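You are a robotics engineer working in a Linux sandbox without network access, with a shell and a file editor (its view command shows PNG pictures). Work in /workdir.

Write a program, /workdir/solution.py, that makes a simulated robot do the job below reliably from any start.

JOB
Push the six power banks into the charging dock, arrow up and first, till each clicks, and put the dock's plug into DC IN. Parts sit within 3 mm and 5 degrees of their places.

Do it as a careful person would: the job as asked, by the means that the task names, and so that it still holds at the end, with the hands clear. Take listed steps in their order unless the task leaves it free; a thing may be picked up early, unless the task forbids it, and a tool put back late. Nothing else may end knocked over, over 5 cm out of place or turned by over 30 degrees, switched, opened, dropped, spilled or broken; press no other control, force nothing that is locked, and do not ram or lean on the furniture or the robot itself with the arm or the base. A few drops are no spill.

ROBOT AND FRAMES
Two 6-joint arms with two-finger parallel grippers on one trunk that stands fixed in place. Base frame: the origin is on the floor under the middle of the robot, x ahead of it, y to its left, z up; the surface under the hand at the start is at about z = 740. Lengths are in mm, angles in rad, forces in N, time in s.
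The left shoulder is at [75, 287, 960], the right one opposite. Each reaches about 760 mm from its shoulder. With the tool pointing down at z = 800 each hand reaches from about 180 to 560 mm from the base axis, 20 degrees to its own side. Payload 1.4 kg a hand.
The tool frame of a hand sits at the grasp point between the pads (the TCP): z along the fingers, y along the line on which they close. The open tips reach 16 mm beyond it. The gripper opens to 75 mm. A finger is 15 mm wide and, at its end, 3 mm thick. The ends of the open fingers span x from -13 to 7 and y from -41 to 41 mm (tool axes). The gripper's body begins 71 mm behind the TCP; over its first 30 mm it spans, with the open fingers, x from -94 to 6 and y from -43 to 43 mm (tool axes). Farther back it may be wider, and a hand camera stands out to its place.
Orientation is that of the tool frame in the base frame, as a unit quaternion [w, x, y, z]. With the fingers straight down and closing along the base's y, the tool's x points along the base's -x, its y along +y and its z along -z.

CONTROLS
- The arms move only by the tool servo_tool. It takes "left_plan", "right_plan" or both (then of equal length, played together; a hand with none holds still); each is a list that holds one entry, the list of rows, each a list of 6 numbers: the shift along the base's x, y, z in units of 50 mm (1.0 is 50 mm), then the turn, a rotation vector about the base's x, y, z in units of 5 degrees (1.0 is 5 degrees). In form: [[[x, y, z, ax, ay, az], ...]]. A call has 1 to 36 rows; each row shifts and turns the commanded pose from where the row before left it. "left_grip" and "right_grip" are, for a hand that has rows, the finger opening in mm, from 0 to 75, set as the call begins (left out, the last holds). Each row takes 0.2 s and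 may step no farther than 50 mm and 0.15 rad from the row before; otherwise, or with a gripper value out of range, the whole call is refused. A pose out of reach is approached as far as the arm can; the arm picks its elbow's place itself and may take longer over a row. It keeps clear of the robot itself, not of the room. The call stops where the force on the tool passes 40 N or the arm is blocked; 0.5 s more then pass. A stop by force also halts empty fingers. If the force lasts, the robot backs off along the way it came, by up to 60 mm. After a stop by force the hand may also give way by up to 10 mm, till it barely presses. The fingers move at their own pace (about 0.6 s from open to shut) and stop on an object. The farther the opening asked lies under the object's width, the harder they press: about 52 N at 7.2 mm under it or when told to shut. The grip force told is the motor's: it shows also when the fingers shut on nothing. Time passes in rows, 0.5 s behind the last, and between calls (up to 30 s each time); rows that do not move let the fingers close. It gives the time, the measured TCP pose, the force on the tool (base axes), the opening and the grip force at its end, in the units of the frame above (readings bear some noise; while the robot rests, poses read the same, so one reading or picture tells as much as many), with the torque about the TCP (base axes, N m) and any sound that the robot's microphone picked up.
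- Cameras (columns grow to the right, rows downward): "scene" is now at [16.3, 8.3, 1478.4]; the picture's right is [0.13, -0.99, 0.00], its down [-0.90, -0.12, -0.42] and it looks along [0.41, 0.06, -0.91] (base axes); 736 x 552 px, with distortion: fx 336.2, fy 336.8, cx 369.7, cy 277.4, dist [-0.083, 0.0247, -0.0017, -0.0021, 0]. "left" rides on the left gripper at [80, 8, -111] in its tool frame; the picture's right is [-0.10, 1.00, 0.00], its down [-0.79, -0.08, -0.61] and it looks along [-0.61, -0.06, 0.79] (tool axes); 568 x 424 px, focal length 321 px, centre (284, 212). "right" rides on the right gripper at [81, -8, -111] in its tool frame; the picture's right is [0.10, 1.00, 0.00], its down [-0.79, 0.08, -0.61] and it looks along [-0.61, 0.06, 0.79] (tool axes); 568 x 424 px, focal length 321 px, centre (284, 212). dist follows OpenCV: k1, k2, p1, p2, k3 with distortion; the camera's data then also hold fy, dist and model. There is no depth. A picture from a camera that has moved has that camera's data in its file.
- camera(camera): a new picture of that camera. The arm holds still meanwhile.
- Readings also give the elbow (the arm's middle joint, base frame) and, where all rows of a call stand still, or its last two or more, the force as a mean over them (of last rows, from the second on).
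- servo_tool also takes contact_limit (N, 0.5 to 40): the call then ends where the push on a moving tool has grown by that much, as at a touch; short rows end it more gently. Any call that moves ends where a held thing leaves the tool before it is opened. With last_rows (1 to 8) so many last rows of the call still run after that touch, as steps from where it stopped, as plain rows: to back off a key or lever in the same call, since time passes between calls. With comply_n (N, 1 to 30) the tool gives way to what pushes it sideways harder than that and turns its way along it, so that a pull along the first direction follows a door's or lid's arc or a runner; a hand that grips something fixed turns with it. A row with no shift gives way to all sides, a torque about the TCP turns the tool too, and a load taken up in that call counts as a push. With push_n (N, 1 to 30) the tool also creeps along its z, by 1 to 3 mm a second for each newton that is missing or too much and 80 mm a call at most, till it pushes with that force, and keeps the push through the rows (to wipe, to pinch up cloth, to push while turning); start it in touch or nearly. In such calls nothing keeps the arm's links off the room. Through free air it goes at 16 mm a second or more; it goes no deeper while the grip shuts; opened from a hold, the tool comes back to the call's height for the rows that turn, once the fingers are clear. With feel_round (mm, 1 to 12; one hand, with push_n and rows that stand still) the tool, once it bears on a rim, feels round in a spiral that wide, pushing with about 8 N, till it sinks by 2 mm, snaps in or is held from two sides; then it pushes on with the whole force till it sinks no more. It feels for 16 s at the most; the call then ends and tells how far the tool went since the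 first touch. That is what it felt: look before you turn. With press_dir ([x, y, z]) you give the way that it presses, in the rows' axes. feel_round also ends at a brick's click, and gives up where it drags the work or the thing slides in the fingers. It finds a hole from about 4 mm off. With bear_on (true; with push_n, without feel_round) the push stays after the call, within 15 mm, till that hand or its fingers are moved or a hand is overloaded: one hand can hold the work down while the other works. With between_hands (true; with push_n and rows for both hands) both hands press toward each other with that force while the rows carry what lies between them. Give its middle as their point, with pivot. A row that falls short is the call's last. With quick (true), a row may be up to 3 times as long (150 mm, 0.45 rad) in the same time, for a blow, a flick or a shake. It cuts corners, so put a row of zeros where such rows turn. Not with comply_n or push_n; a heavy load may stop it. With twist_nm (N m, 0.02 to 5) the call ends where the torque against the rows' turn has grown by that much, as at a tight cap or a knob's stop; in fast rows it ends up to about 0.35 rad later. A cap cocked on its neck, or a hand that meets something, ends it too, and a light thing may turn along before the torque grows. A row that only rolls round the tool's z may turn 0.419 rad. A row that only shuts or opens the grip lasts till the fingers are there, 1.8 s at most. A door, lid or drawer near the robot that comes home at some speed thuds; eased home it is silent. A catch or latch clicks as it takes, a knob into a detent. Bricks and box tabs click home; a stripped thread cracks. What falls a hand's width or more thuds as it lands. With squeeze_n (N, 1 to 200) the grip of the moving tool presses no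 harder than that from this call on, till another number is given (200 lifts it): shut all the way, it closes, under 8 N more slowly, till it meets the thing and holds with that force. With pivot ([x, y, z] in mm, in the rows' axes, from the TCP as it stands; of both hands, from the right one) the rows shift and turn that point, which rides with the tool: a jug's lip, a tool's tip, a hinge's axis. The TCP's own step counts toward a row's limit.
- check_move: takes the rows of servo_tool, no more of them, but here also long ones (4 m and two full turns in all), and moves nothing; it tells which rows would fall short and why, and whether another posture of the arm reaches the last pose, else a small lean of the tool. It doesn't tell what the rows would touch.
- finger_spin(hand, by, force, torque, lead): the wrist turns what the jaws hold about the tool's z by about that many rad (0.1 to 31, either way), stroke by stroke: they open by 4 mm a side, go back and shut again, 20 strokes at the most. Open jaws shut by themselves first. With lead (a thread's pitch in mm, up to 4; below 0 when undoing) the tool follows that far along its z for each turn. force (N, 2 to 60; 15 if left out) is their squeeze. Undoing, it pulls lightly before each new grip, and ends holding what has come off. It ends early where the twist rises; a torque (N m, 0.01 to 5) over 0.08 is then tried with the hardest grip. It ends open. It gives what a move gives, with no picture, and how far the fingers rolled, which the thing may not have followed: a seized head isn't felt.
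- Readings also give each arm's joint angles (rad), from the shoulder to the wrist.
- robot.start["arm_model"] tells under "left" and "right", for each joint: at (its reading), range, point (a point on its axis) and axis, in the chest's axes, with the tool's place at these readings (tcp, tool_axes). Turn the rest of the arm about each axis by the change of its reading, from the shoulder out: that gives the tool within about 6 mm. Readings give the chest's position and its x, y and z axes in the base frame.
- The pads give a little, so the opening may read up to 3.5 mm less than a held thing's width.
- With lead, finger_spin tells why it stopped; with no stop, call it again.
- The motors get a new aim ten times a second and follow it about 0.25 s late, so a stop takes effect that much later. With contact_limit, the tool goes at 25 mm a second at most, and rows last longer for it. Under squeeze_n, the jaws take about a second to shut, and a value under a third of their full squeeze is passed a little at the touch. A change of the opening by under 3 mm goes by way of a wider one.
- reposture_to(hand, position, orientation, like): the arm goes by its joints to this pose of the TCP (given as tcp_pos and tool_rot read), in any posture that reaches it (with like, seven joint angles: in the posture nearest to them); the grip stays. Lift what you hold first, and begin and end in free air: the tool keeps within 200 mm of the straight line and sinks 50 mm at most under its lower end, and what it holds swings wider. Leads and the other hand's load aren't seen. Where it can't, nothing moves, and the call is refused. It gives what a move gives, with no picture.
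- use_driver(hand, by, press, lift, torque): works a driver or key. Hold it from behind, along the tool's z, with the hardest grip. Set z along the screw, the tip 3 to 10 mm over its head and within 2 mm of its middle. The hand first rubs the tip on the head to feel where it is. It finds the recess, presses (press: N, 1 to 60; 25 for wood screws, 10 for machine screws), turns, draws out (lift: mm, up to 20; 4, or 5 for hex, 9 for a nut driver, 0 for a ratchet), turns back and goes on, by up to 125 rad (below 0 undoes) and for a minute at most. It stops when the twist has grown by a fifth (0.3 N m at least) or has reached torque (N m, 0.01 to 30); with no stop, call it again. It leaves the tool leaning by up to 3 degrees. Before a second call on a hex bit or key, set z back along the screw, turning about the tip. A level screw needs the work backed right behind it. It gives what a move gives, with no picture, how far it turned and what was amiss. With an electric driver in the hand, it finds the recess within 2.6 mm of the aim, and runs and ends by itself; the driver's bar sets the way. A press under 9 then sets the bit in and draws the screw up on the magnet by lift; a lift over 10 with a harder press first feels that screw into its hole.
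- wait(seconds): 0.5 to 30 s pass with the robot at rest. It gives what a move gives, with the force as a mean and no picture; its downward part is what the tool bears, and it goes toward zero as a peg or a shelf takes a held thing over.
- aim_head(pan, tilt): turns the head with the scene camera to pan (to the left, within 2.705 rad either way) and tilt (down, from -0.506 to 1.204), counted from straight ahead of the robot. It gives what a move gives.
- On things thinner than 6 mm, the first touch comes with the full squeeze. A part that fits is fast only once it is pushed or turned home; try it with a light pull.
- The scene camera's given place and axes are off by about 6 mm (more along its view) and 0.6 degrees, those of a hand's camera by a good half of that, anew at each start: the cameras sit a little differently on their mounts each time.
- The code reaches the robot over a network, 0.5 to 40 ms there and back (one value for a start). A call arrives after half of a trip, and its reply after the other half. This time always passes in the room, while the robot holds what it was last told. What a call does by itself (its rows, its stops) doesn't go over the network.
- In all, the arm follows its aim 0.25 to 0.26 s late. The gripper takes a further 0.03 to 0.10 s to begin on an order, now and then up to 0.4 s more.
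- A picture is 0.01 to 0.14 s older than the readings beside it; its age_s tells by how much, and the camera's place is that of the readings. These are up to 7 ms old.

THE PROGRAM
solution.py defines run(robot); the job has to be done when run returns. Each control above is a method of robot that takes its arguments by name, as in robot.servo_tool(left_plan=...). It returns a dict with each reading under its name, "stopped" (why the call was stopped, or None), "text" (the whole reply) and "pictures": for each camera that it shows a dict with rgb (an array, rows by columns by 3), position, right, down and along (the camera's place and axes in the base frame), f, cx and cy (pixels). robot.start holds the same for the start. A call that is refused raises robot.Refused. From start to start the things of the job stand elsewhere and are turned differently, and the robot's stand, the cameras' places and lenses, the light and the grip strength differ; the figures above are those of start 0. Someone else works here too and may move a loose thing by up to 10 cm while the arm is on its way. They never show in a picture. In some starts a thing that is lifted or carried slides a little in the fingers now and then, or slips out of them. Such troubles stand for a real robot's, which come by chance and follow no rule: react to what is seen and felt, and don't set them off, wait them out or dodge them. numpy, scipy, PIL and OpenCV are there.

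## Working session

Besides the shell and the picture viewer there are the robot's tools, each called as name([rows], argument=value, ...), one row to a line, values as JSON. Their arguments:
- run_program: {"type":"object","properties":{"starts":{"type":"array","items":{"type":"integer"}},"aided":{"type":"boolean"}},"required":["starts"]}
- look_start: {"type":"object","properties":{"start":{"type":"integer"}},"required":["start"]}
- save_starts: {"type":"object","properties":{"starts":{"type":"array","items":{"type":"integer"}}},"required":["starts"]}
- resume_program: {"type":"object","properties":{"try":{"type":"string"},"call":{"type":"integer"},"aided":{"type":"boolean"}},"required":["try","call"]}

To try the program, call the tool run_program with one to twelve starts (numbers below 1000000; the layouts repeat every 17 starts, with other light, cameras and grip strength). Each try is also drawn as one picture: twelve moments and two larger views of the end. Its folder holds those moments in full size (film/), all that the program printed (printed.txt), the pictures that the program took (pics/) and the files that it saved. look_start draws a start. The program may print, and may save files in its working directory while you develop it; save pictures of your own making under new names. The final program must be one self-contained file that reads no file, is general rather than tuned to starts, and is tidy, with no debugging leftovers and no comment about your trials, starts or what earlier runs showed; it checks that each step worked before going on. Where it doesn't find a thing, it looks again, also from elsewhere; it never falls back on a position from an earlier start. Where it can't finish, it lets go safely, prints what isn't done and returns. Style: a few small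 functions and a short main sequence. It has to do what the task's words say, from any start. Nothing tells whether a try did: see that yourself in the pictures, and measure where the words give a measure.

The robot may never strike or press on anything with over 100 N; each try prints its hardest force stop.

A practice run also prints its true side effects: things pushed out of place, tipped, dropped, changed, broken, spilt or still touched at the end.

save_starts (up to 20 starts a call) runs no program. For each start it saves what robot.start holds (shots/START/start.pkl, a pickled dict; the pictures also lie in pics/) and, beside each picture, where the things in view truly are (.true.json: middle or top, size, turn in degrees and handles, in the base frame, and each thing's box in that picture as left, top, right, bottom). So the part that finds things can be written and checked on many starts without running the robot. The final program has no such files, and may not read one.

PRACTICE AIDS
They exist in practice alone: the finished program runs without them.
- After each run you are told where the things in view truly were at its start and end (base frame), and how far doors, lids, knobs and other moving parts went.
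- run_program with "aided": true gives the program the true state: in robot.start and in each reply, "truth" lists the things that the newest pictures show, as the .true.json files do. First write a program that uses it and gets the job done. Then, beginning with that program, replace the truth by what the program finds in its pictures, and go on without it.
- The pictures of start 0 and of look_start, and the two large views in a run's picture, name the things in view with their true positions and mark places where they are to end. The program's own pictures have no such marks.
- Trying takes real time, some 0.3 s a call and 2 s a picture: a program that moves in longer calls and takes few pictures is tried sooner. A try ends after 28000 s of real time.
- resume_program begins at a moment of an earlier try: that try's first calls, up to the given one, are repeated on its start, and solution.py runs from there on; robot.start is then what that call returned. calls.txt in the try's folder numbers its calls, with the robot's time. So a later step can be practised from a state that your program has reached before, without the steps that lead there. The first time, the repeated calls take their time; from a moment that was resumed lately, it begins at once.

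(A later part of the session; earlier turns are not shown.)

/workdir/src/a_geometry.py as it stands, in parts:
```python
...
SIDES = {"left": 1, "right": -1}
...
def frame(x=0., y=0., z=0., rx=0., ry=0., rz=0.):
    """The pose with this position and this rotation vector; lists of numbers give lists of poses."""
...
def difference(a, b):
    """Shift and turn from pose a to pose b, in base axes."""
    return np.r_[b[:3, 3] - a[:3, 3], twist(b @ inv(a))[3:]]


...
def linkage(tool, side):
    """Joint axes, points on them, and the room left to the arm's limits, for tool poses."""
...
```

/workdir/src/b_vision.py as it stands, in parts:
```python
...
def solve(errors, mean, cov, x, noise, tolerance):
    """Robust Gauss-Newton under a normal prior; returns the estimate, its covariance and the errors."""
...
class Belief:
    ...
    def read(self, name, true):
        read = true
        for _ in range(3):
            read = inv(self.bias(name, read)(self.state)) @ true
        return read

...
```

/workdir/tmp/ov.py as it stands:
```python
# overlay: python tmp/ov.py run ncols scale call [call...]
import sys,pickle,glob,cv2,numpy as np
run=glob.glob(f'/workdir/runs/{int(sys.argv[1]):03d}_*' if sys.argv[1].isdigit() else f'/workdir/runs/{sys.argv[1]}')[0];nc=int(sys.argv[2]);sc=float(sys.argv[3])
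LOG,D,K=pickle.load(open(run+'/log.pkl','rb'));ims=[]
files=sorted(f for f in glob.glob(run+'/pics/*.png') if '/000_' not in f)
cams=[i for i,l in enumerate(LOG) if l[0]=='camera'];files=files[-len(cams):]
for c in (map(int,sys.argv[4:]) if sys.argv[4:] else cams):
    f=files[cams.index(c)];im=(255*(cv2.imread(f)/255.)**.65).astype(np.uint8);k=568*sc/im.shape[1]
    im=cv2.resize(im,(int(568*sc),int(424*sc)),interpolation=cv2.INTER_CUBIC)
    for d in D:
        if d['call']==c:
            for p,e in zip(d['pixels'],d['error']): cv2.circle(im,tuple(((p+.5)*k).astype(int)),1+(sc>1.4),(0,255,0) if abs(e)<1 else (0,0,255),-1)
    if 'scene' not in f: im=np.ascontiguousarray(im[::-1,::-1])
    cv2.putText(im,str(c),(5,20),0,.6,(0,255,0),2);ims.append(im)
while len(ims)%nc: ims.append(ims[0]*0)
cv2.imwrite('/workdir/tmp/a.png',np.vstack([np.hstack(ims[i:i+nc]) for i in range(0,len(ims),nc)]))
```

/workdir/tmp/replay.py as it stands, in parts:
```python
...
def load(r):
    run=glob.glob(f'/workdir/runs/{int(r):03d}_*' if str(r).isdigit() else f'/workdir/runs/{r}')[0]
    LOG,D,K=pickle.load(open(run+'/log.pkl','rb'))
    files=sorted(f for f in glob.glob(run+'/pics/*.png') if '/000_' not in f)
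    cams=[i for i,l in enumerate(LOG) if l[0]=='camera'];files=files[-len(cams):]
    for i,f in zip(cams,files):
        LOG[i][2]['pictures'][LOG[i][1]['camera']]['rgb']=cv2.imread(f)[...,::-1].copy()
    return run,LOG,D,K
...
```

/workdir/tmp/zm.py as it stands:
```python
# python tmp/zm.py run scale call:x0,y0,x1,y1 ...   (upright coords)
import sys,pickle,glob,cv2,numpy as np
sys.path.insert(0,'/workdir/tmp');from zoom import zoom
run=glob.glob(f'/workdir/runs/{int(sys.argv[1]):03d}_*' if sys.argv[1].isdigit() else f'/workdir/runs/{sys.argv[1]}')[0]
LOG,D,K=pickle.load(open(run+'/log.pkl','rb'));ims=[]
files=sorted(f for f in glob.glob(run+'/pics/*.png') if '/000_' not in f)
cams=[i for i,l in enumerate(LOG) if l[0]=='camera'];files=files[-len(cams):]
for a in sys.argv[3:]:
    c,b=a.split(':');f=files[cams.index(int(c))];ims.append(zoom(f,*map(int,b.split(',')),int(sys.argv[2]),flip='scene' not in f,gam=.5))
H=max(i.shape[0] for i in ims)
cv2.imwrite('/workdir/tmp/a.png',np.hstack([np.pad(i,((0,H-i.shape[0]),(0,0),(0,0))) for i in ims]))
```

```bash
cd /workdir; cat > tmp/nt.sh <<'E'
#!/bin/bash
# nt.sh RUNGLOB [grep pattern]
for d in /workdir/runs/$1*; do echo "== $d"; sed -e 's/np.True_/T/g;s/np.False_/F/g;s/True/T/g;s/False/F/g;s/np.float64//g;s/stopped in row.*as much as was asked.*/contact/;s/  */ /g;s/\[ /[/g;s/ \]/]/g' $d/notes.txt | grep -E "${2:-.}" | cut -c1-${3:-170}; done
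E
chmod +x tmp/nt.sh; ls runs | tail -3; tmp/nt.sh 012_start6 'PLAN|SET|HEARD|STOP|slide|feel|align|Error'
```

```text
011_start6
012_start13
012_start6
== /workdir/runs/012_start6
[16] PLAN slot 1 left 10.95 [576.16 291.92 -9.04] grasp [-35. 0. 3.04 0. -42. 0.] F
[27] align (T, T) [-13.05 -0.56 2.39 0.22 -0.38 -0.41]
[28] slide (-14, -4) [-2.69 0.09 1.25 0.01 -0.36 0.12] [-2.3, 0.2, 0.2]
[29] align (T, T) [-2.81 -0.6 1.3 -0.33 -0.33 0.09]
[30] slide (16,) [14.47 0.12 -0.54 -0.06 -0.05 0.08] [-1.8, 1.0, -0.7]
[31] slide (58.0,) [57.13 0.11 -0.7 0.28 0.45 0.22] [-1.6, 0.5, 0.2]
[32] STOP contact
[32] HEARD snap
[32] slide (87.0,) [68.26 1.14 -2.73 0.59 1.44 0.1] [2.9, -1.4, 0.2]
[37] PLAN slot 2 left 10.95 [395.41 -77.91 -66.1] grasp [-35. 0. 3.04 0. -42. 0.] F
[48] align (T, T) [-16.65 -2.6 2.54 0.94 -0.02 -0.43]
[49] slide (-14, -4) [-3.55 0.64 1.2 -0.1 -0.35 0.31] [-1.3, 0.9, 0.5]
[50] align (T, T) [-3.59 0.14 1.03 -0.28 -0.22 0.28]
[51] slide (16,) [15.86 -0.26 -0.06 0.01 0.17 0.17] [-2.2, 2.1, -0.2]
[52] slide (58.0,) [57.7 -0.17 -1.03 -0.04 0.12 -0.04] [-2.5, 1.1, -0.1]
[53] STOP contact
[53] HEARD snap
[53] slide (87.0,) [68.56 0.98 -2.66 0.29 1.21 0.1] [2.7, -2.4, 1.9]
[58] PLAN slot 3 right 10.95 [375.37 97.18 66.17] grasp [-35. 0. 3.04 0. -42. 0.] F
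[69] align (T, T) [-13.22 4.12 4.59 -0.21 -0.72 -0.3]
[70] slide (-14, -4) [-5.4 -1.79 0.17 -0.23 -0.08 -0.31] [-1.6, -1.8, -0.7]
[71] align (T, T) [-5.24 -1.18 0.63 -0.18 -0.19 -0.2]
[72] slide (16,) [15.64 -0.76 -0.03 -0.26 0.1 -0.12] [-2.3, -1.8, 0.3]
[73] slide (58.0,) [57.06 -0.03 -0.33 -0.11 0.16 0.28] [-1.5, -1.9, -0.1]
[74] STOP contact
[74] HEARD snap
[74] slide (87.0,) [67.56 -1.76 -3.9 -0.33 1.87 -0.4] [1.9, 5.8, 0.2]
[79] PLAN slot 4 left 11.75 [381.39 378.26 0.67] grasp [-40. 0. 2.59 0. -31.5 0.] F
[90] align (T, T) [-15.39 2.13 3.07 0.12 -0.94 -0.19]
[91] slide (-14, -4) [-5.37 0.15 1.44 0.23 -0.37 0.3] [-2.0, 0.3, -2.2]
[92] align (T, T) [-8.72 -0.33 2.01 0.53 -1.11 0.68]
[93] slide (-14, -4) [-3.57 -0.07 -1.27 -0.18 -0.01 -0.07] [-1.9, 1.2, -1.2]
[94] align (T, T) [-3.97 -0.66 -1.31 -0.16 0.23 -0.29]
[95] slide (-14, -4) [-5. 1.13 0.66 0.31 -0.06 0.19] [-1.6, 1.1, 0.0]
[96] align (T, T) [-5.1 0.85 0.83 0.15 -0.49 0.11]
[97] STOP contact
[97] slide (16,) [-3.98 1.27 -2.88 0.56 0.79 0.11] [3.2, -2.3, -1.1]
[98] slide (16,) [-2.89 1.97 -7.88 -0.12 3.28 -0.63] [-8.0, 1.2, 0.7]
[99] slide (-12,) [-2.83 -0.98 3.92 0.12 -1.74 -0.22] [1.2, -1.0, -2.9]
[101] align (T, T) [-10.5 1.47 6.91 0.61 -2.45 1.03]
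[102] slide (-14, -4) [-6.43 -0.63 -0.62 0.05 0.39 -0.22] [-4.5, 0.8, 0.6]
[103] align (T, T) [-3.57 -2.42 -0.06 0.31 0.9 -0.73]
[104] slide (-14, -4) [-2.48 -1.09 2.55 0. -0.65 0.4] [-2.9, 2.1, -1.4]
[105] align (T, T) [-4.99 -0.94 1.89 -0.02 -0.65 0.42]
[106] slide (-14, -4) [-3.62 1.39 1.05 -0.33 0.17 0.35] [-4.9, 1.2, 0.7]
[107] align (T, T) [-3.59 0.79 1.11 -0.08 0.17 0.22]
[108] STOP contact
[108] slide (16,) [-8.65 2.71 -6.16 0.55 3.18 0.02] [1.7, -1.3, -1.3]
[109] STOP contact
[109] slide (16,) [-6.65 2.21 -6.26 0.79 3.49 0.08] [-0.1, -1.5, 1.7]
[110] slide (-12,) [-12.77 -0.35 -2.19 0.23 0.26 -0.25] [3.0, -0.9, -2.2]
[112] align (T, T) [-8.05 1.43 2.67 -1.9 -1.35 -0.39]
[113] slide (-14, -4) [-2.23 0.62 2.57 -0.23 -0.58 0.08] [-2.2, 0.7, -0.7]
[114] align (T, T) [-4.16 -1.08 3.42 -0.47 -1.47 -0.06]
[115] slide (-14, -4) [-5.38 0.76 0.76 0.02 0.17 0.07] [-2.0, 0.6, -1.6]
[116] align (T, T) [-3.62 0.58 0.13 -0.11 1.32 -0.08]
[117] slide (16,) [15.54 -0.34 0.38 0.08 0.24 0.09] [-2.3, 1.9, -1.4]
[118] slide (58.0,) [59.35 0.66 0.02 -0.18 -0.09 0.18] [-1.9, 1.1, -1.7]
[119] STOP contact
[119] HEARD snap
[119] slide (87.0,) [68.42 1.14 -5.09 0.05 2.85 0.04] [3.8, -3.6, 3.1]
[124] PLAN slot 5 left 11.75 [533.16 415.24 -15.33] grasp [-40. 0. 2.59 0. -31.5 0.] F
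[135] align (T, T) [-17.97 2.59 1.66 0.67 0.07 -0.28]
[136] slide (-14, -4) [-3.14 1.24 -0.32 -0.03 -0.27 0.36] [-2.3, 1.9, -0.7]
[137] align (T, T) [-7.85 0.68 0.86 0.23 -1.88 0.85]
[138] slide (-14, -4) [-3.58 0.68 3.38 -0.17 -0.19 0.19] [-2.9, 1.5, -0.5]
[139] align (F, T) [-7.39 1.26 3.59 0.24 -0.73 0.75]
[140] slide (-14, -4) [-7.14 -0.36 -2.51 0.12 0.58 -0.08] [-4.0, 2.0, -1.5]
[141] align (T, T) [-2.26 -0.06 0.43 0.04 -0.88 0.01]
[142] slide (16,) [-1.14 1.31 -8.75 0.59 3.68 -0.29] [-8.1, 1.7, 0.3]
[143] STOP contact
[143] slide (16,) [-6.76 2.95 -12.56 0.99 5.62 -0.77] [-1.0, 0.2, -0.6]
[144] slide (-12,) [-9.29 0.13 -1.01 0.3 -0.75 -0.09] [3.3, -2.0, -1.7]
[146] align (T, T) [-9.25 3.17 2.39 0.62 -0.91 0.78]
[147] slide (-14, -4) [-3.76 -1. 3.17 -0.52 -0.42 0.02] [-1.9, 1.2, -0.6]
[148] align (T, T) [-6.75 -1.23 2.39 0.02 0.33 0.45]
[149] slide (-14, -4) [-4.75 0.42 -0.79 0.35 0.57 0.07] [-2.4, 0.8, -0.4]
[150] align (T, T) [-3.49 0.62 1.18 0.34 -0.47 0.3]
[151] slide (16,) [0.84 2.39 -8.07 0.35 2.92 -0.31] [-5.9, 1.1, -1.1]
[152] STOP contact
[152] slide (16,) [-4.45 3.48 -12.6 0.6 5.23 -0.51] [-0.5, -0.8, 0.6]
[153] slide (-12,) [-8.37 2.17 0.52 0.14 -0.52 0.05] [2.0, -1.5, -2.6]
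[155] align (T, T) [-11.65 -1.84 3.21 -0.94 -2.67 -1.69]
[156] slide (-14, -4) [-2.67 -1.51 0.88 -0.04 -0.12 0.2] [-2.9, 2.4, -1.4]
[157] align (T, T) [-6.38 -0.63 -2.02 0.73 3.23 1.71]
[158] slide (-14, -4) [-5.88 -0.36 0.75 -0.17 -0.05 0.] [-2.4, 0.5, -1.6]
[159] align (T, T) [-5.97 0.02 1.55 0.11 -0.7 0.07]
[160] slide (16,) [0.75 2.35 -9.8 0.68 3.49 -0.3] [-6.9, 1.1, -0.1]
[161] slide (16,) [2.06 2.7 -10.26 0.61 3.71 -0.55] [-8.7, 1.4, -2.2]
[162] slide (-12,) [1.6 -1.17 6.57 -0.1 -2.9 -0.05] [-0.2, -1.7, -2.5]
[162] SETBACK the power bank doesn't go into slot 5
[163] slide (-15,) [-0.29 -2.8 13.46 -1.02 -3.83 0.69] [1.9, -1.9, -2.4]
[166] STOP contact
[172] PLAN slot 5 left 11.40 [373.98 85.24 0.6] grasp [-40. 0. 2.37 0. -28. 0.] F
[183] align (T, T) [-11.66 -1.96 2.53 -0.62 -2.86 -0.53]
[184] slide (-14, -4) [-3.87 -0.6 0.78 0.1 -0.25 -0.42] [-1.4, 2.1, 0.2]
[185] align (T, T) [-7.51 -0.28 -1.89 0.43 2.93 0.27]
[186] slide (-14, -4) [-3.88 0.01 -0.23 -0.22 0.34 0.22] [-2.0, 1.7, -0.6]
[187] align (T, T) [-4.08 -0.19 -0.17 -0.39 0.15 0.14]
[188] slide (16,) [13.95 -0.06 -0.25 -0.22 -0.05 -0.14] [-1.7, 2.1, -0.8]
[189] slide (58.0,) [57.93 0.18 -0.1 0.2 0.45 0.01] [-3.7, 1.7, -2.4]
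[190] STOP contact
[190] HEARD snap
[190] slide (87.0,) [68.54 0.7 -5.61 0.5 3.15 0.01] [3.7, -3.2, 2.9]
[195] PLAN slot 6 right 9.90 [328.58 242.18 35.12] grasp [-40. 0. 2.11 0. -24.5 0.] F
[206] align (F, T) [-16.2 1.09 4.74 0.41 -0.34 -0.36]
[207] slide (-14, -4) [-3.42 0.42 1.45 0.07 -0.09 0.04] [-2.8, -1.7, -0.5]
[208] align (F, T) [-3.28 0.46 1.1 -0. 0.04 0.02]
[209] STOP contact
[209] slide (16,) [-0.99 -0.85 -6.01 -1.13 3.6 1.09] [-0.8, 0.3, -0.7]
[210] slide (16,) [2.23 -1.68 -7.43 -0.38 3.01 0.31] [-5.9, -0.6, -0.5]
[211] slide (-12,) [-0.31 1.93 4.55 0.19 -2.07 0.05] [3.3, 2.4, -1.3]
[213] align (F, T) [-11.13 -0.98 4.11 0.4 -1.21 -0.28]
[214] slide (-14, -4) [-4.17 1.11 0.7 0.18 0.09 -0.32] [-5.4, -4.2, -0.8]
[215] align (F, T) [-3.99 1.05 1.17 0.14 -0.01 -0.36]
[216] slide (16,) [14.48 -0.6 -0.24 -0.23 0.04 0.15] [-2.9, -2.9, -1.0]
[217] slide (58.0,) [58.11 -1.7 -1.01 -0.27 0.27 0.02] [-3.6, -3.0, -1.4]
[218] HEARD snap
[218] slide (87.0,) [69.25 -3.14 -7.6 -0.83 3.79 -0.43] [-11.2, -4.0, 2.5]
[223] PLAN DC IN right 12.17 [462.88 -214.87 0.09] grasp [-6. 0. 5.28 0. -38.5 0.] F
[234] align (F, T) [-14.13 0.57 1.44 -0.25 0.18 0.17]
[235] slide (-14, -4) [-3.12 -0.65 2.26 -0.09 -0.3 -0.02] [-2.7, -1.4, -0.3]
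[236] align (F, T) [-3.12 -0.65 2.26 -0.09 -0.3 -0.02]
[237] slide (-14, -4) [-5.37 1.1 1.55 0.4 0.15 0.02] [-2.8, -1.4, 0.5]
[238] align (F, T) [-5.37 1.1 1.55 0.4 0.15 0.02]
[239] slide (22,) [0.69 -1.24 -13.04 -1.39 5.54 0.99] [-9.7, -1.6, 1.9]
[241] feel [3.33 2.25 -9.56 -7. 13.69 2.34] time: 409.3
```

```bash
cd /workdir && python tmp/ov.py 012_start6 3 1 90 92 96 135 137 141 206 208 234
```

```text
(no output)
```

View /workdir/tmp/a.png

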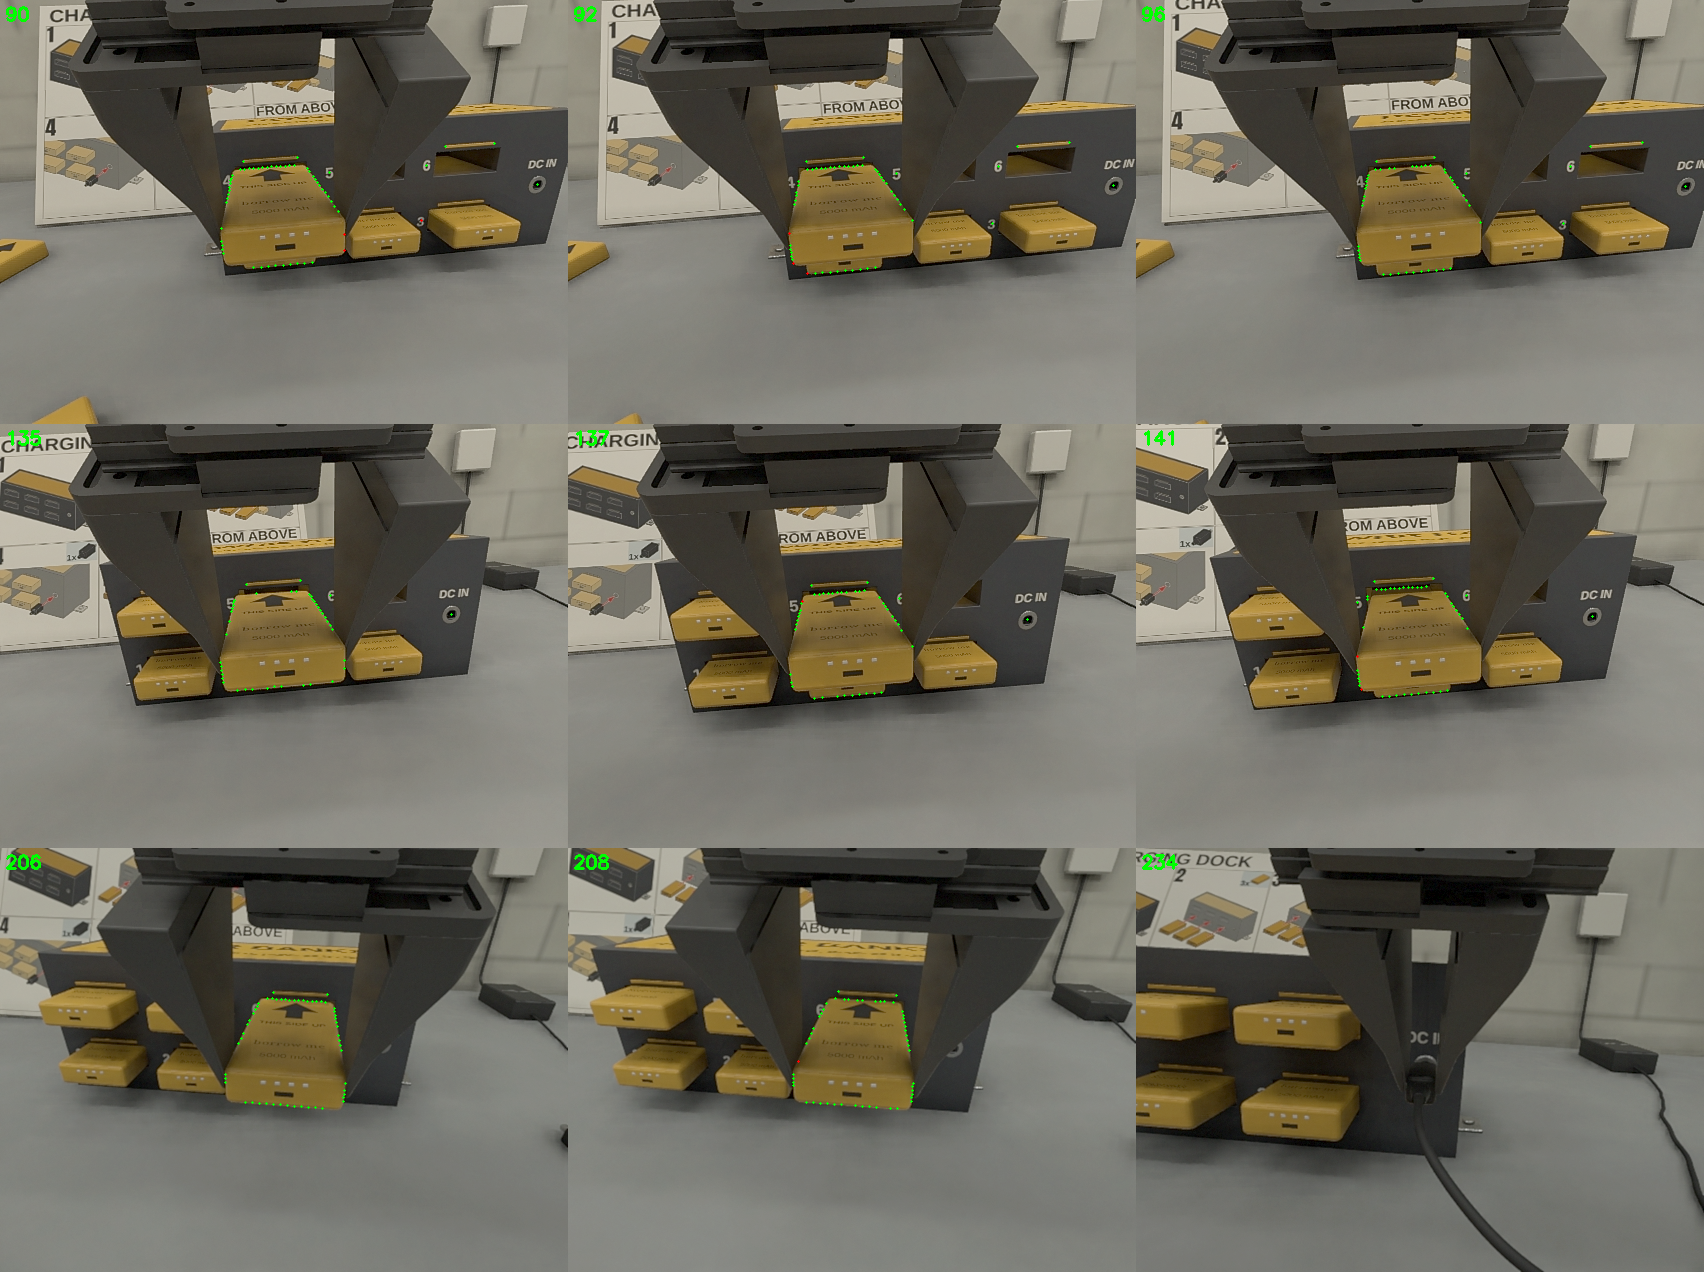

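```bash
cd /workdir && cat > tmp/t15.py <<'E'
import sys,glob,pickle
exec("".join(open(f).read() for f in sorted(glob.glob('/workdir/src/a_*.py'))))
np.set_printoptions(precision=2,suppress=True,linewidth=200)
def rd(r,n):
    w,x,y,z=r[n+'_tool_rot'];return frame(*r[n+'_tcp_pos'],*Rotation.from_quat([x,y,z,w]).as_rotvec(degrees=True))
def jac(T,side):
    a,p,_=linkage(T,side);return np.array([np.r_[np.cross(ai,T[:3,3]-pi),ai] for ai,pi in zip(a,p)]).T
for pat in sys.argv[1:]:
  for run in glob.glob(f'runs/{pat}*'):
    LOG=pickle.load(open(run+'/log.pkl','rb'))[0];last=LOG[0][2];X=[];Y=[];TAU=[];DQ=[]
    for n,k,r in LOG[1:]:
        if n=='servo_tool' and not r['stopped'] and 'push_n' not in k:
            h='left' if 'left_plan' in k else 'right';R=np.array(k[h+'_plan'][0]).sum(0)*[50,50,50,5,5,5]
            a,b=rd(last,h),rd(r,h)
            if 0<norm(R[:3])<45 and norm(R[3:])<8:
                J=jac(b,SIDES[h]);d=R-difference(a,b);d[3:]=np.radians(d[3:])
                tau=lambda r:J.T@np.r_[np.array(r[h+'_ft_force'])/1000,r[h+'_moment']]
                X.append(np.degrees(np.linalg.solve(J,d)));Y.append(tau(r)-tau(last));TAU.append(tau(r))
                m=difference(a,b);m[3:]=np.radians(m[3:]);DQ.append(np.degrees(np.linalg.solve(J,m)))
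        if 'time' in r: last=r
    X,Y,TAU,DQ=map(np.array,(X,Y,TAU,DQ))
    k=-(X*Y).sum(0)/(X*X).sum(0);print(run,len(X),'K Nm/rad',k*57.3,'corr',np.array([np.corrcoef(X[:,j],Y[:,j])[0,1] for j in range(6)]))
    fr=np.array([np.median(-TAU[np.abs(DQ[:,j])>.7,j]*np.sign(DQ[np.abs(DQ[:,j])>.7,j])) for j in range(6)]);print('  friction Nm',fr,'deadband deg',fr/k)
E
python tmp/t15.py 012 010
```

```text
runs/012_start6 105 K Nm/rad [47.37 22.52 19.59 17.19 11.03 -0.33] corr [-0.31 -0.16 -0.14 -0.5  -0.57  0.02]
  friction Nm [ 0.03  0.13  0.89 -0.22  0.02 -0.04] deadband deg [ 0.03  0.32  2.6  -0.73  0.09  6.15]
runs/012_start13 72 K Nm/rad [139.08  30.19  -9.92  22.04   1.24   2.05] corr [-0.55 -0.63  0.34 -0.59 -0.04 -0.1 ]
  friction Nm [-0.04  0.17  0.54 -0.06 -0.04 -0.05] deadband deg [-0.02  0.31 -3.13 -0.15 -2.08 -1.43]
runs/010_start6 25 K Nm/rad [-34.82  66.79 -15.25   9.19   2.6  -14.82] corr [ 0.11 -0.43  0.12 -0.15 -0.09  0.61]
  friction Nm [ 0.13  0.05  0.62 -0.   -0.01  0.05] deadband deg [-0.21  0.05 -2.31 -0.   -0.21 -0.18]
```

```bash
cd /workdir && cat > tmp/t16.py <<'E'
exec(open('tmp/t15.py').read().split('for pat')[0])
LOG=pickle.load(open('runs/012_start6/log.pkl','rb'))[0];last=LOG[0][2]
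for i,(n,k,r) in enumerate(LOG):
    if i in (142,151,160,218,239,28,30,31,235,237):
        h='left' if 'left_plan' in k else 'right';R=np.array(k[h+'_plan'][0]).sum(0)*[50,50,50,5,5,5]
        a,b=rd(last,h),rd(r,h);J=jac(b,SIDES[h]);d=R-difference(a,b);dd=d.copy();d[3:]=np.radians(d[3:])
        tau=lambda r:J.T@np.r_[np.array(r[h+'_ft_force'])/1000,r[h+'_moment']]
        print(i,'lag',dd,'\n   dq',np.degrees(np.linalg.solve(J,d)),'tau',tau(r),'before',tau(last),'F',r[h+'_ft_force'],r[h+'_moment'])
    if 'time' in r: last=r
print(LOG[241][2]['text'][:1500])
E
python tmp/t16.py
```

```text
28 lag [-1.27  0.1   0.02 -0.01  0.37 -0.12] 
   dq [ 0.02 -0.18 -0.01  0.51 -0.23 -0.01] tau [-0.26  0.3   0.83  0.43 -0.09 -0.01] before [-0.06  0.76  1.51  0.75 -0.02  0.05] F [-2.3, 0.2, 0.2] [0.0, 0.01, 0.02]
30 lag [ 1.52  0.1   1.32  0.09  0.06 -0.07] 
   dq [ 0.13 -0.06 -0.44  0.53 -0.09  0.2 ] tau [0.1  0.61 1.03 0.51 0.03 0.03] before [-0.25  0.3   0.84  0.43 -0.08 -0.01] F [-1.8, 1.0, -0.7] [-0.01, 0.0, 0.0]
31 lag [ 0.75  0.41 -0.02 -0.24 -0.45 -0.21] 
   dq [ 0.16 -0.04  0.46 -1.01 -0.26  0.28] tau [-0.03  0.18  0.59  0.31  0.02  0.01] before [0.14 0.64 1.02 0.51 0.04 0.03] F [-1.6, 0.5, 0.2] [0.0, -0.02, 0.01]
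142 lag [16.44 -1.44  3.78 -0.58 -3.73  0.35] 
   dq [ 0.46  0.01 -0.04 -3.53  1.5   0.73] tau [-1.11  0.8   2.61  1.75 -0.42 -0.06] before [-0.15  1.17  2.01  1.14 -0.09  0.03] F [-8.1, 1.7, 0.3] [-0.01, -0.05, 0.13]
151 lag [14.71 -2.67  4.1  -0.35 -2.97  0.34] 
   dq [ 0.27  0.36 -0.89 -2.21  1.31  0.47] tau [-0.88  1.21  2.35  1.43 -0.39 -0.03] before [-0.25  0.54  1.06  0.67 -0.15  0.01] F [-5.9, 1.1, -1.1] [0.01, 0.07, 0.07]
160 lag [14.74 -2.55  4.93 -0.68 -3.55  0.33] 
   dq [ 0.26 -0.2  -0.07 -3.14  1.36  0.48] tau [-1.05  0.82  2.27  1.47 -0.42 -0.1 ] before [-0.38  0.94  1.27  0.63 -0.17  0.02] F [-6.9, 1.1, -0.1] [-0.02, -0.04, 0.13]
218 lag [17.    2.37  1.26  0.87 -3.82  0.43] 
   dq [-0.41 -0.06  0.43 -4.24 -1.25 -1.29] tau [ 1.45 -0.45  1.95  2.04  0.41  0.09] before [-0.26  1.31  1.8   1.23 -0.07 -0.09] F [-11.2, -4.0, 2.5] [0.33, -0.54, -0.17]
235 lag [-0.82  0.61 -1.34  0.09  0.31  0.02] 
   dq [ 0.04  0.19 -0.1   0.17  0.19  0.16] tau [ 0.02  0.54  1.17  0.66 -0.04 -0.05] before [-0.23  0.14  0.65  0.4  -0.09 -0.07] F [-2.7, -1.4, -0.3] [-0.01, -0.04, -0.03]
237 lag [ 1.37 -0.99 -0.95 -0.39 -0.15 -0.03] 
   dq [-0.06  0.29 -0.18 -0.11 -0.33 -0.27] tau [ 0.07  0.21  0.98  0.62 -0.04 -0.07] before [ 0.03  0.54  1.17  0.67 -0.03 -0.05] F [-2.8, -1.4, 0.5] [-0.02, -0.03, -0.01]
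239 lag [20.17  1.71 10.13  1.43 -5.56 -1.02] 
   dq [-0.48 -0.81  1.   -5.76 -1.85 -0.4 ] tau [ 1.53  0.51  2.72  1.87  0.47 -0.03] before [ 0.05  0.24  0.98  0.66 -0.04 -0.07] F [-9.7, -1.6, 1.9] [0.04, -0.02, -0.03]
time: 409.3
left_tcp_pos: [172.0, 523.1, 1020.6]
left_tool_rot: [0.007, -0.322, 0.947, 0.002]
left_ft_force: [-0.3, -0.1, 0.7]
left_mean force: [-0.38, -0.26, -0.14]
left_moment: [0.04, 0.01, 0.0]
left_finger_gap: 74.4
left_gripper_force: 0.0
left_joint angles: [-1.042, 0.066, 0.0, 1.593, 1.47, 1.566, -0.387]
left_elbow: [81.3, 333.5, 1224.4]
right_tcp_pos: [475.7, -67.6, 813.6]
right_tool_rot: [0.216, -0.017, 0.975, -0.048]
right_ft_force: [-10.7, 0.3, -1.1]
right_mean force: [-14.43, -1.65, 1.04]
right_moment: [-0.14, 0.32, -0.02]
right_finger_gap: 12.6
right_gripper_force: 54.1
right_joint angles: [0.574, 0.763, 0.0, 1.449, 0.6, 1.878, 0.489]
right_elbow: [227.6, -189.0, 1151.4]
right joints allow a turn about the tool's z of: [1.571, -2.618]
the right tool went since the first touch: [2.7, 3.9, 7.6]
chest position: [-0.1, 0.0, 960.0]
chest axes: [[1.0, 0.0, 0.0003], [0.0, 1.0, 0.0], [-0.0003, 0.0, 1.0]]
head pan, tilt: [0.136, 1.028]
```

```bash
cd /workdir && tmp/nt.sh 012_start6 '^\[2[23]' | tail -22 | grep -E 'lying|held|down|gap'; tmp/nt.sh 012_start13 'PLAN DC|slide|align|held|lying' | tail -12; python tmp/zm.py 012_start6 6 232:250,180,320,280 234:250,180,320,280 238:250,180,320,280 240:250,180,320,280
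```

```text
[22] down [0.02 1.01 -1.82 -0.05 0.08 0.12]
[23] gap 51.00
[225] lying 0.82 [-1.7 -2.03 0.1 -0.01 0. -1.91]
[227] lying 0.85 [-0.49 0.14 -0.1 0.01 0.01 -0.24]
[229] down [-0.04 -0.81 -0.22 0.07 0.12 0.04]
[230] gap 12.80
[232] held 0.74 [0.56 -0.35 0.09 0.17 0.2 1.7]
[151] align (F, T) [-4.71 0.05 0.66 -0.01 -0.5 -0.08]
[152] slide (16,) [16.23 0.29 0.53 0.22 0.19 -0.13] [-3.7, 2.6, -1.5]
[153] slide (58.0,) [58.65 -0.16 -0.49 0.22 0.08 -0.11] [-4.0, 4.6, -0.7]
[154] slide (87.0,) [71.22 3.12 -4.96 0.89 1.95 0.23] [-6.0, -3.8, 5.2]
[159] PLAN DC IN right 12.17 [530.4 -268.37 -4.3] grasp [-6. 0. 5.28 0. -38.5 0.] F
[161] lying 0.80 [0.84 -0.32 -0.06 -0. 0. 4.7]
[163] lying 0.76 [1.95 -1.08 -0.1 0.01 -0. -0.52]
[168] held 0.35 [-0.26 -0.77 -0.35 -0.12 0.89 -0.56]
[170] align (F, T) [-15.53 0.19 2.13 0.14 -0.04 0.14]
[171] slide (-14, -4) [-2.67 0.13 0.35 0.21 -0.27 -0.08] [-2.4, -0.9, 1.2]
[172] align (F, T) [-2.67 0.13 0.35 0.21 -0.27 -0.08]
[173] slide (22,) [3.99 -1.68 -10.59 -0.47 4.23 0.54] [-8.2, -0.2, 2.0]
```

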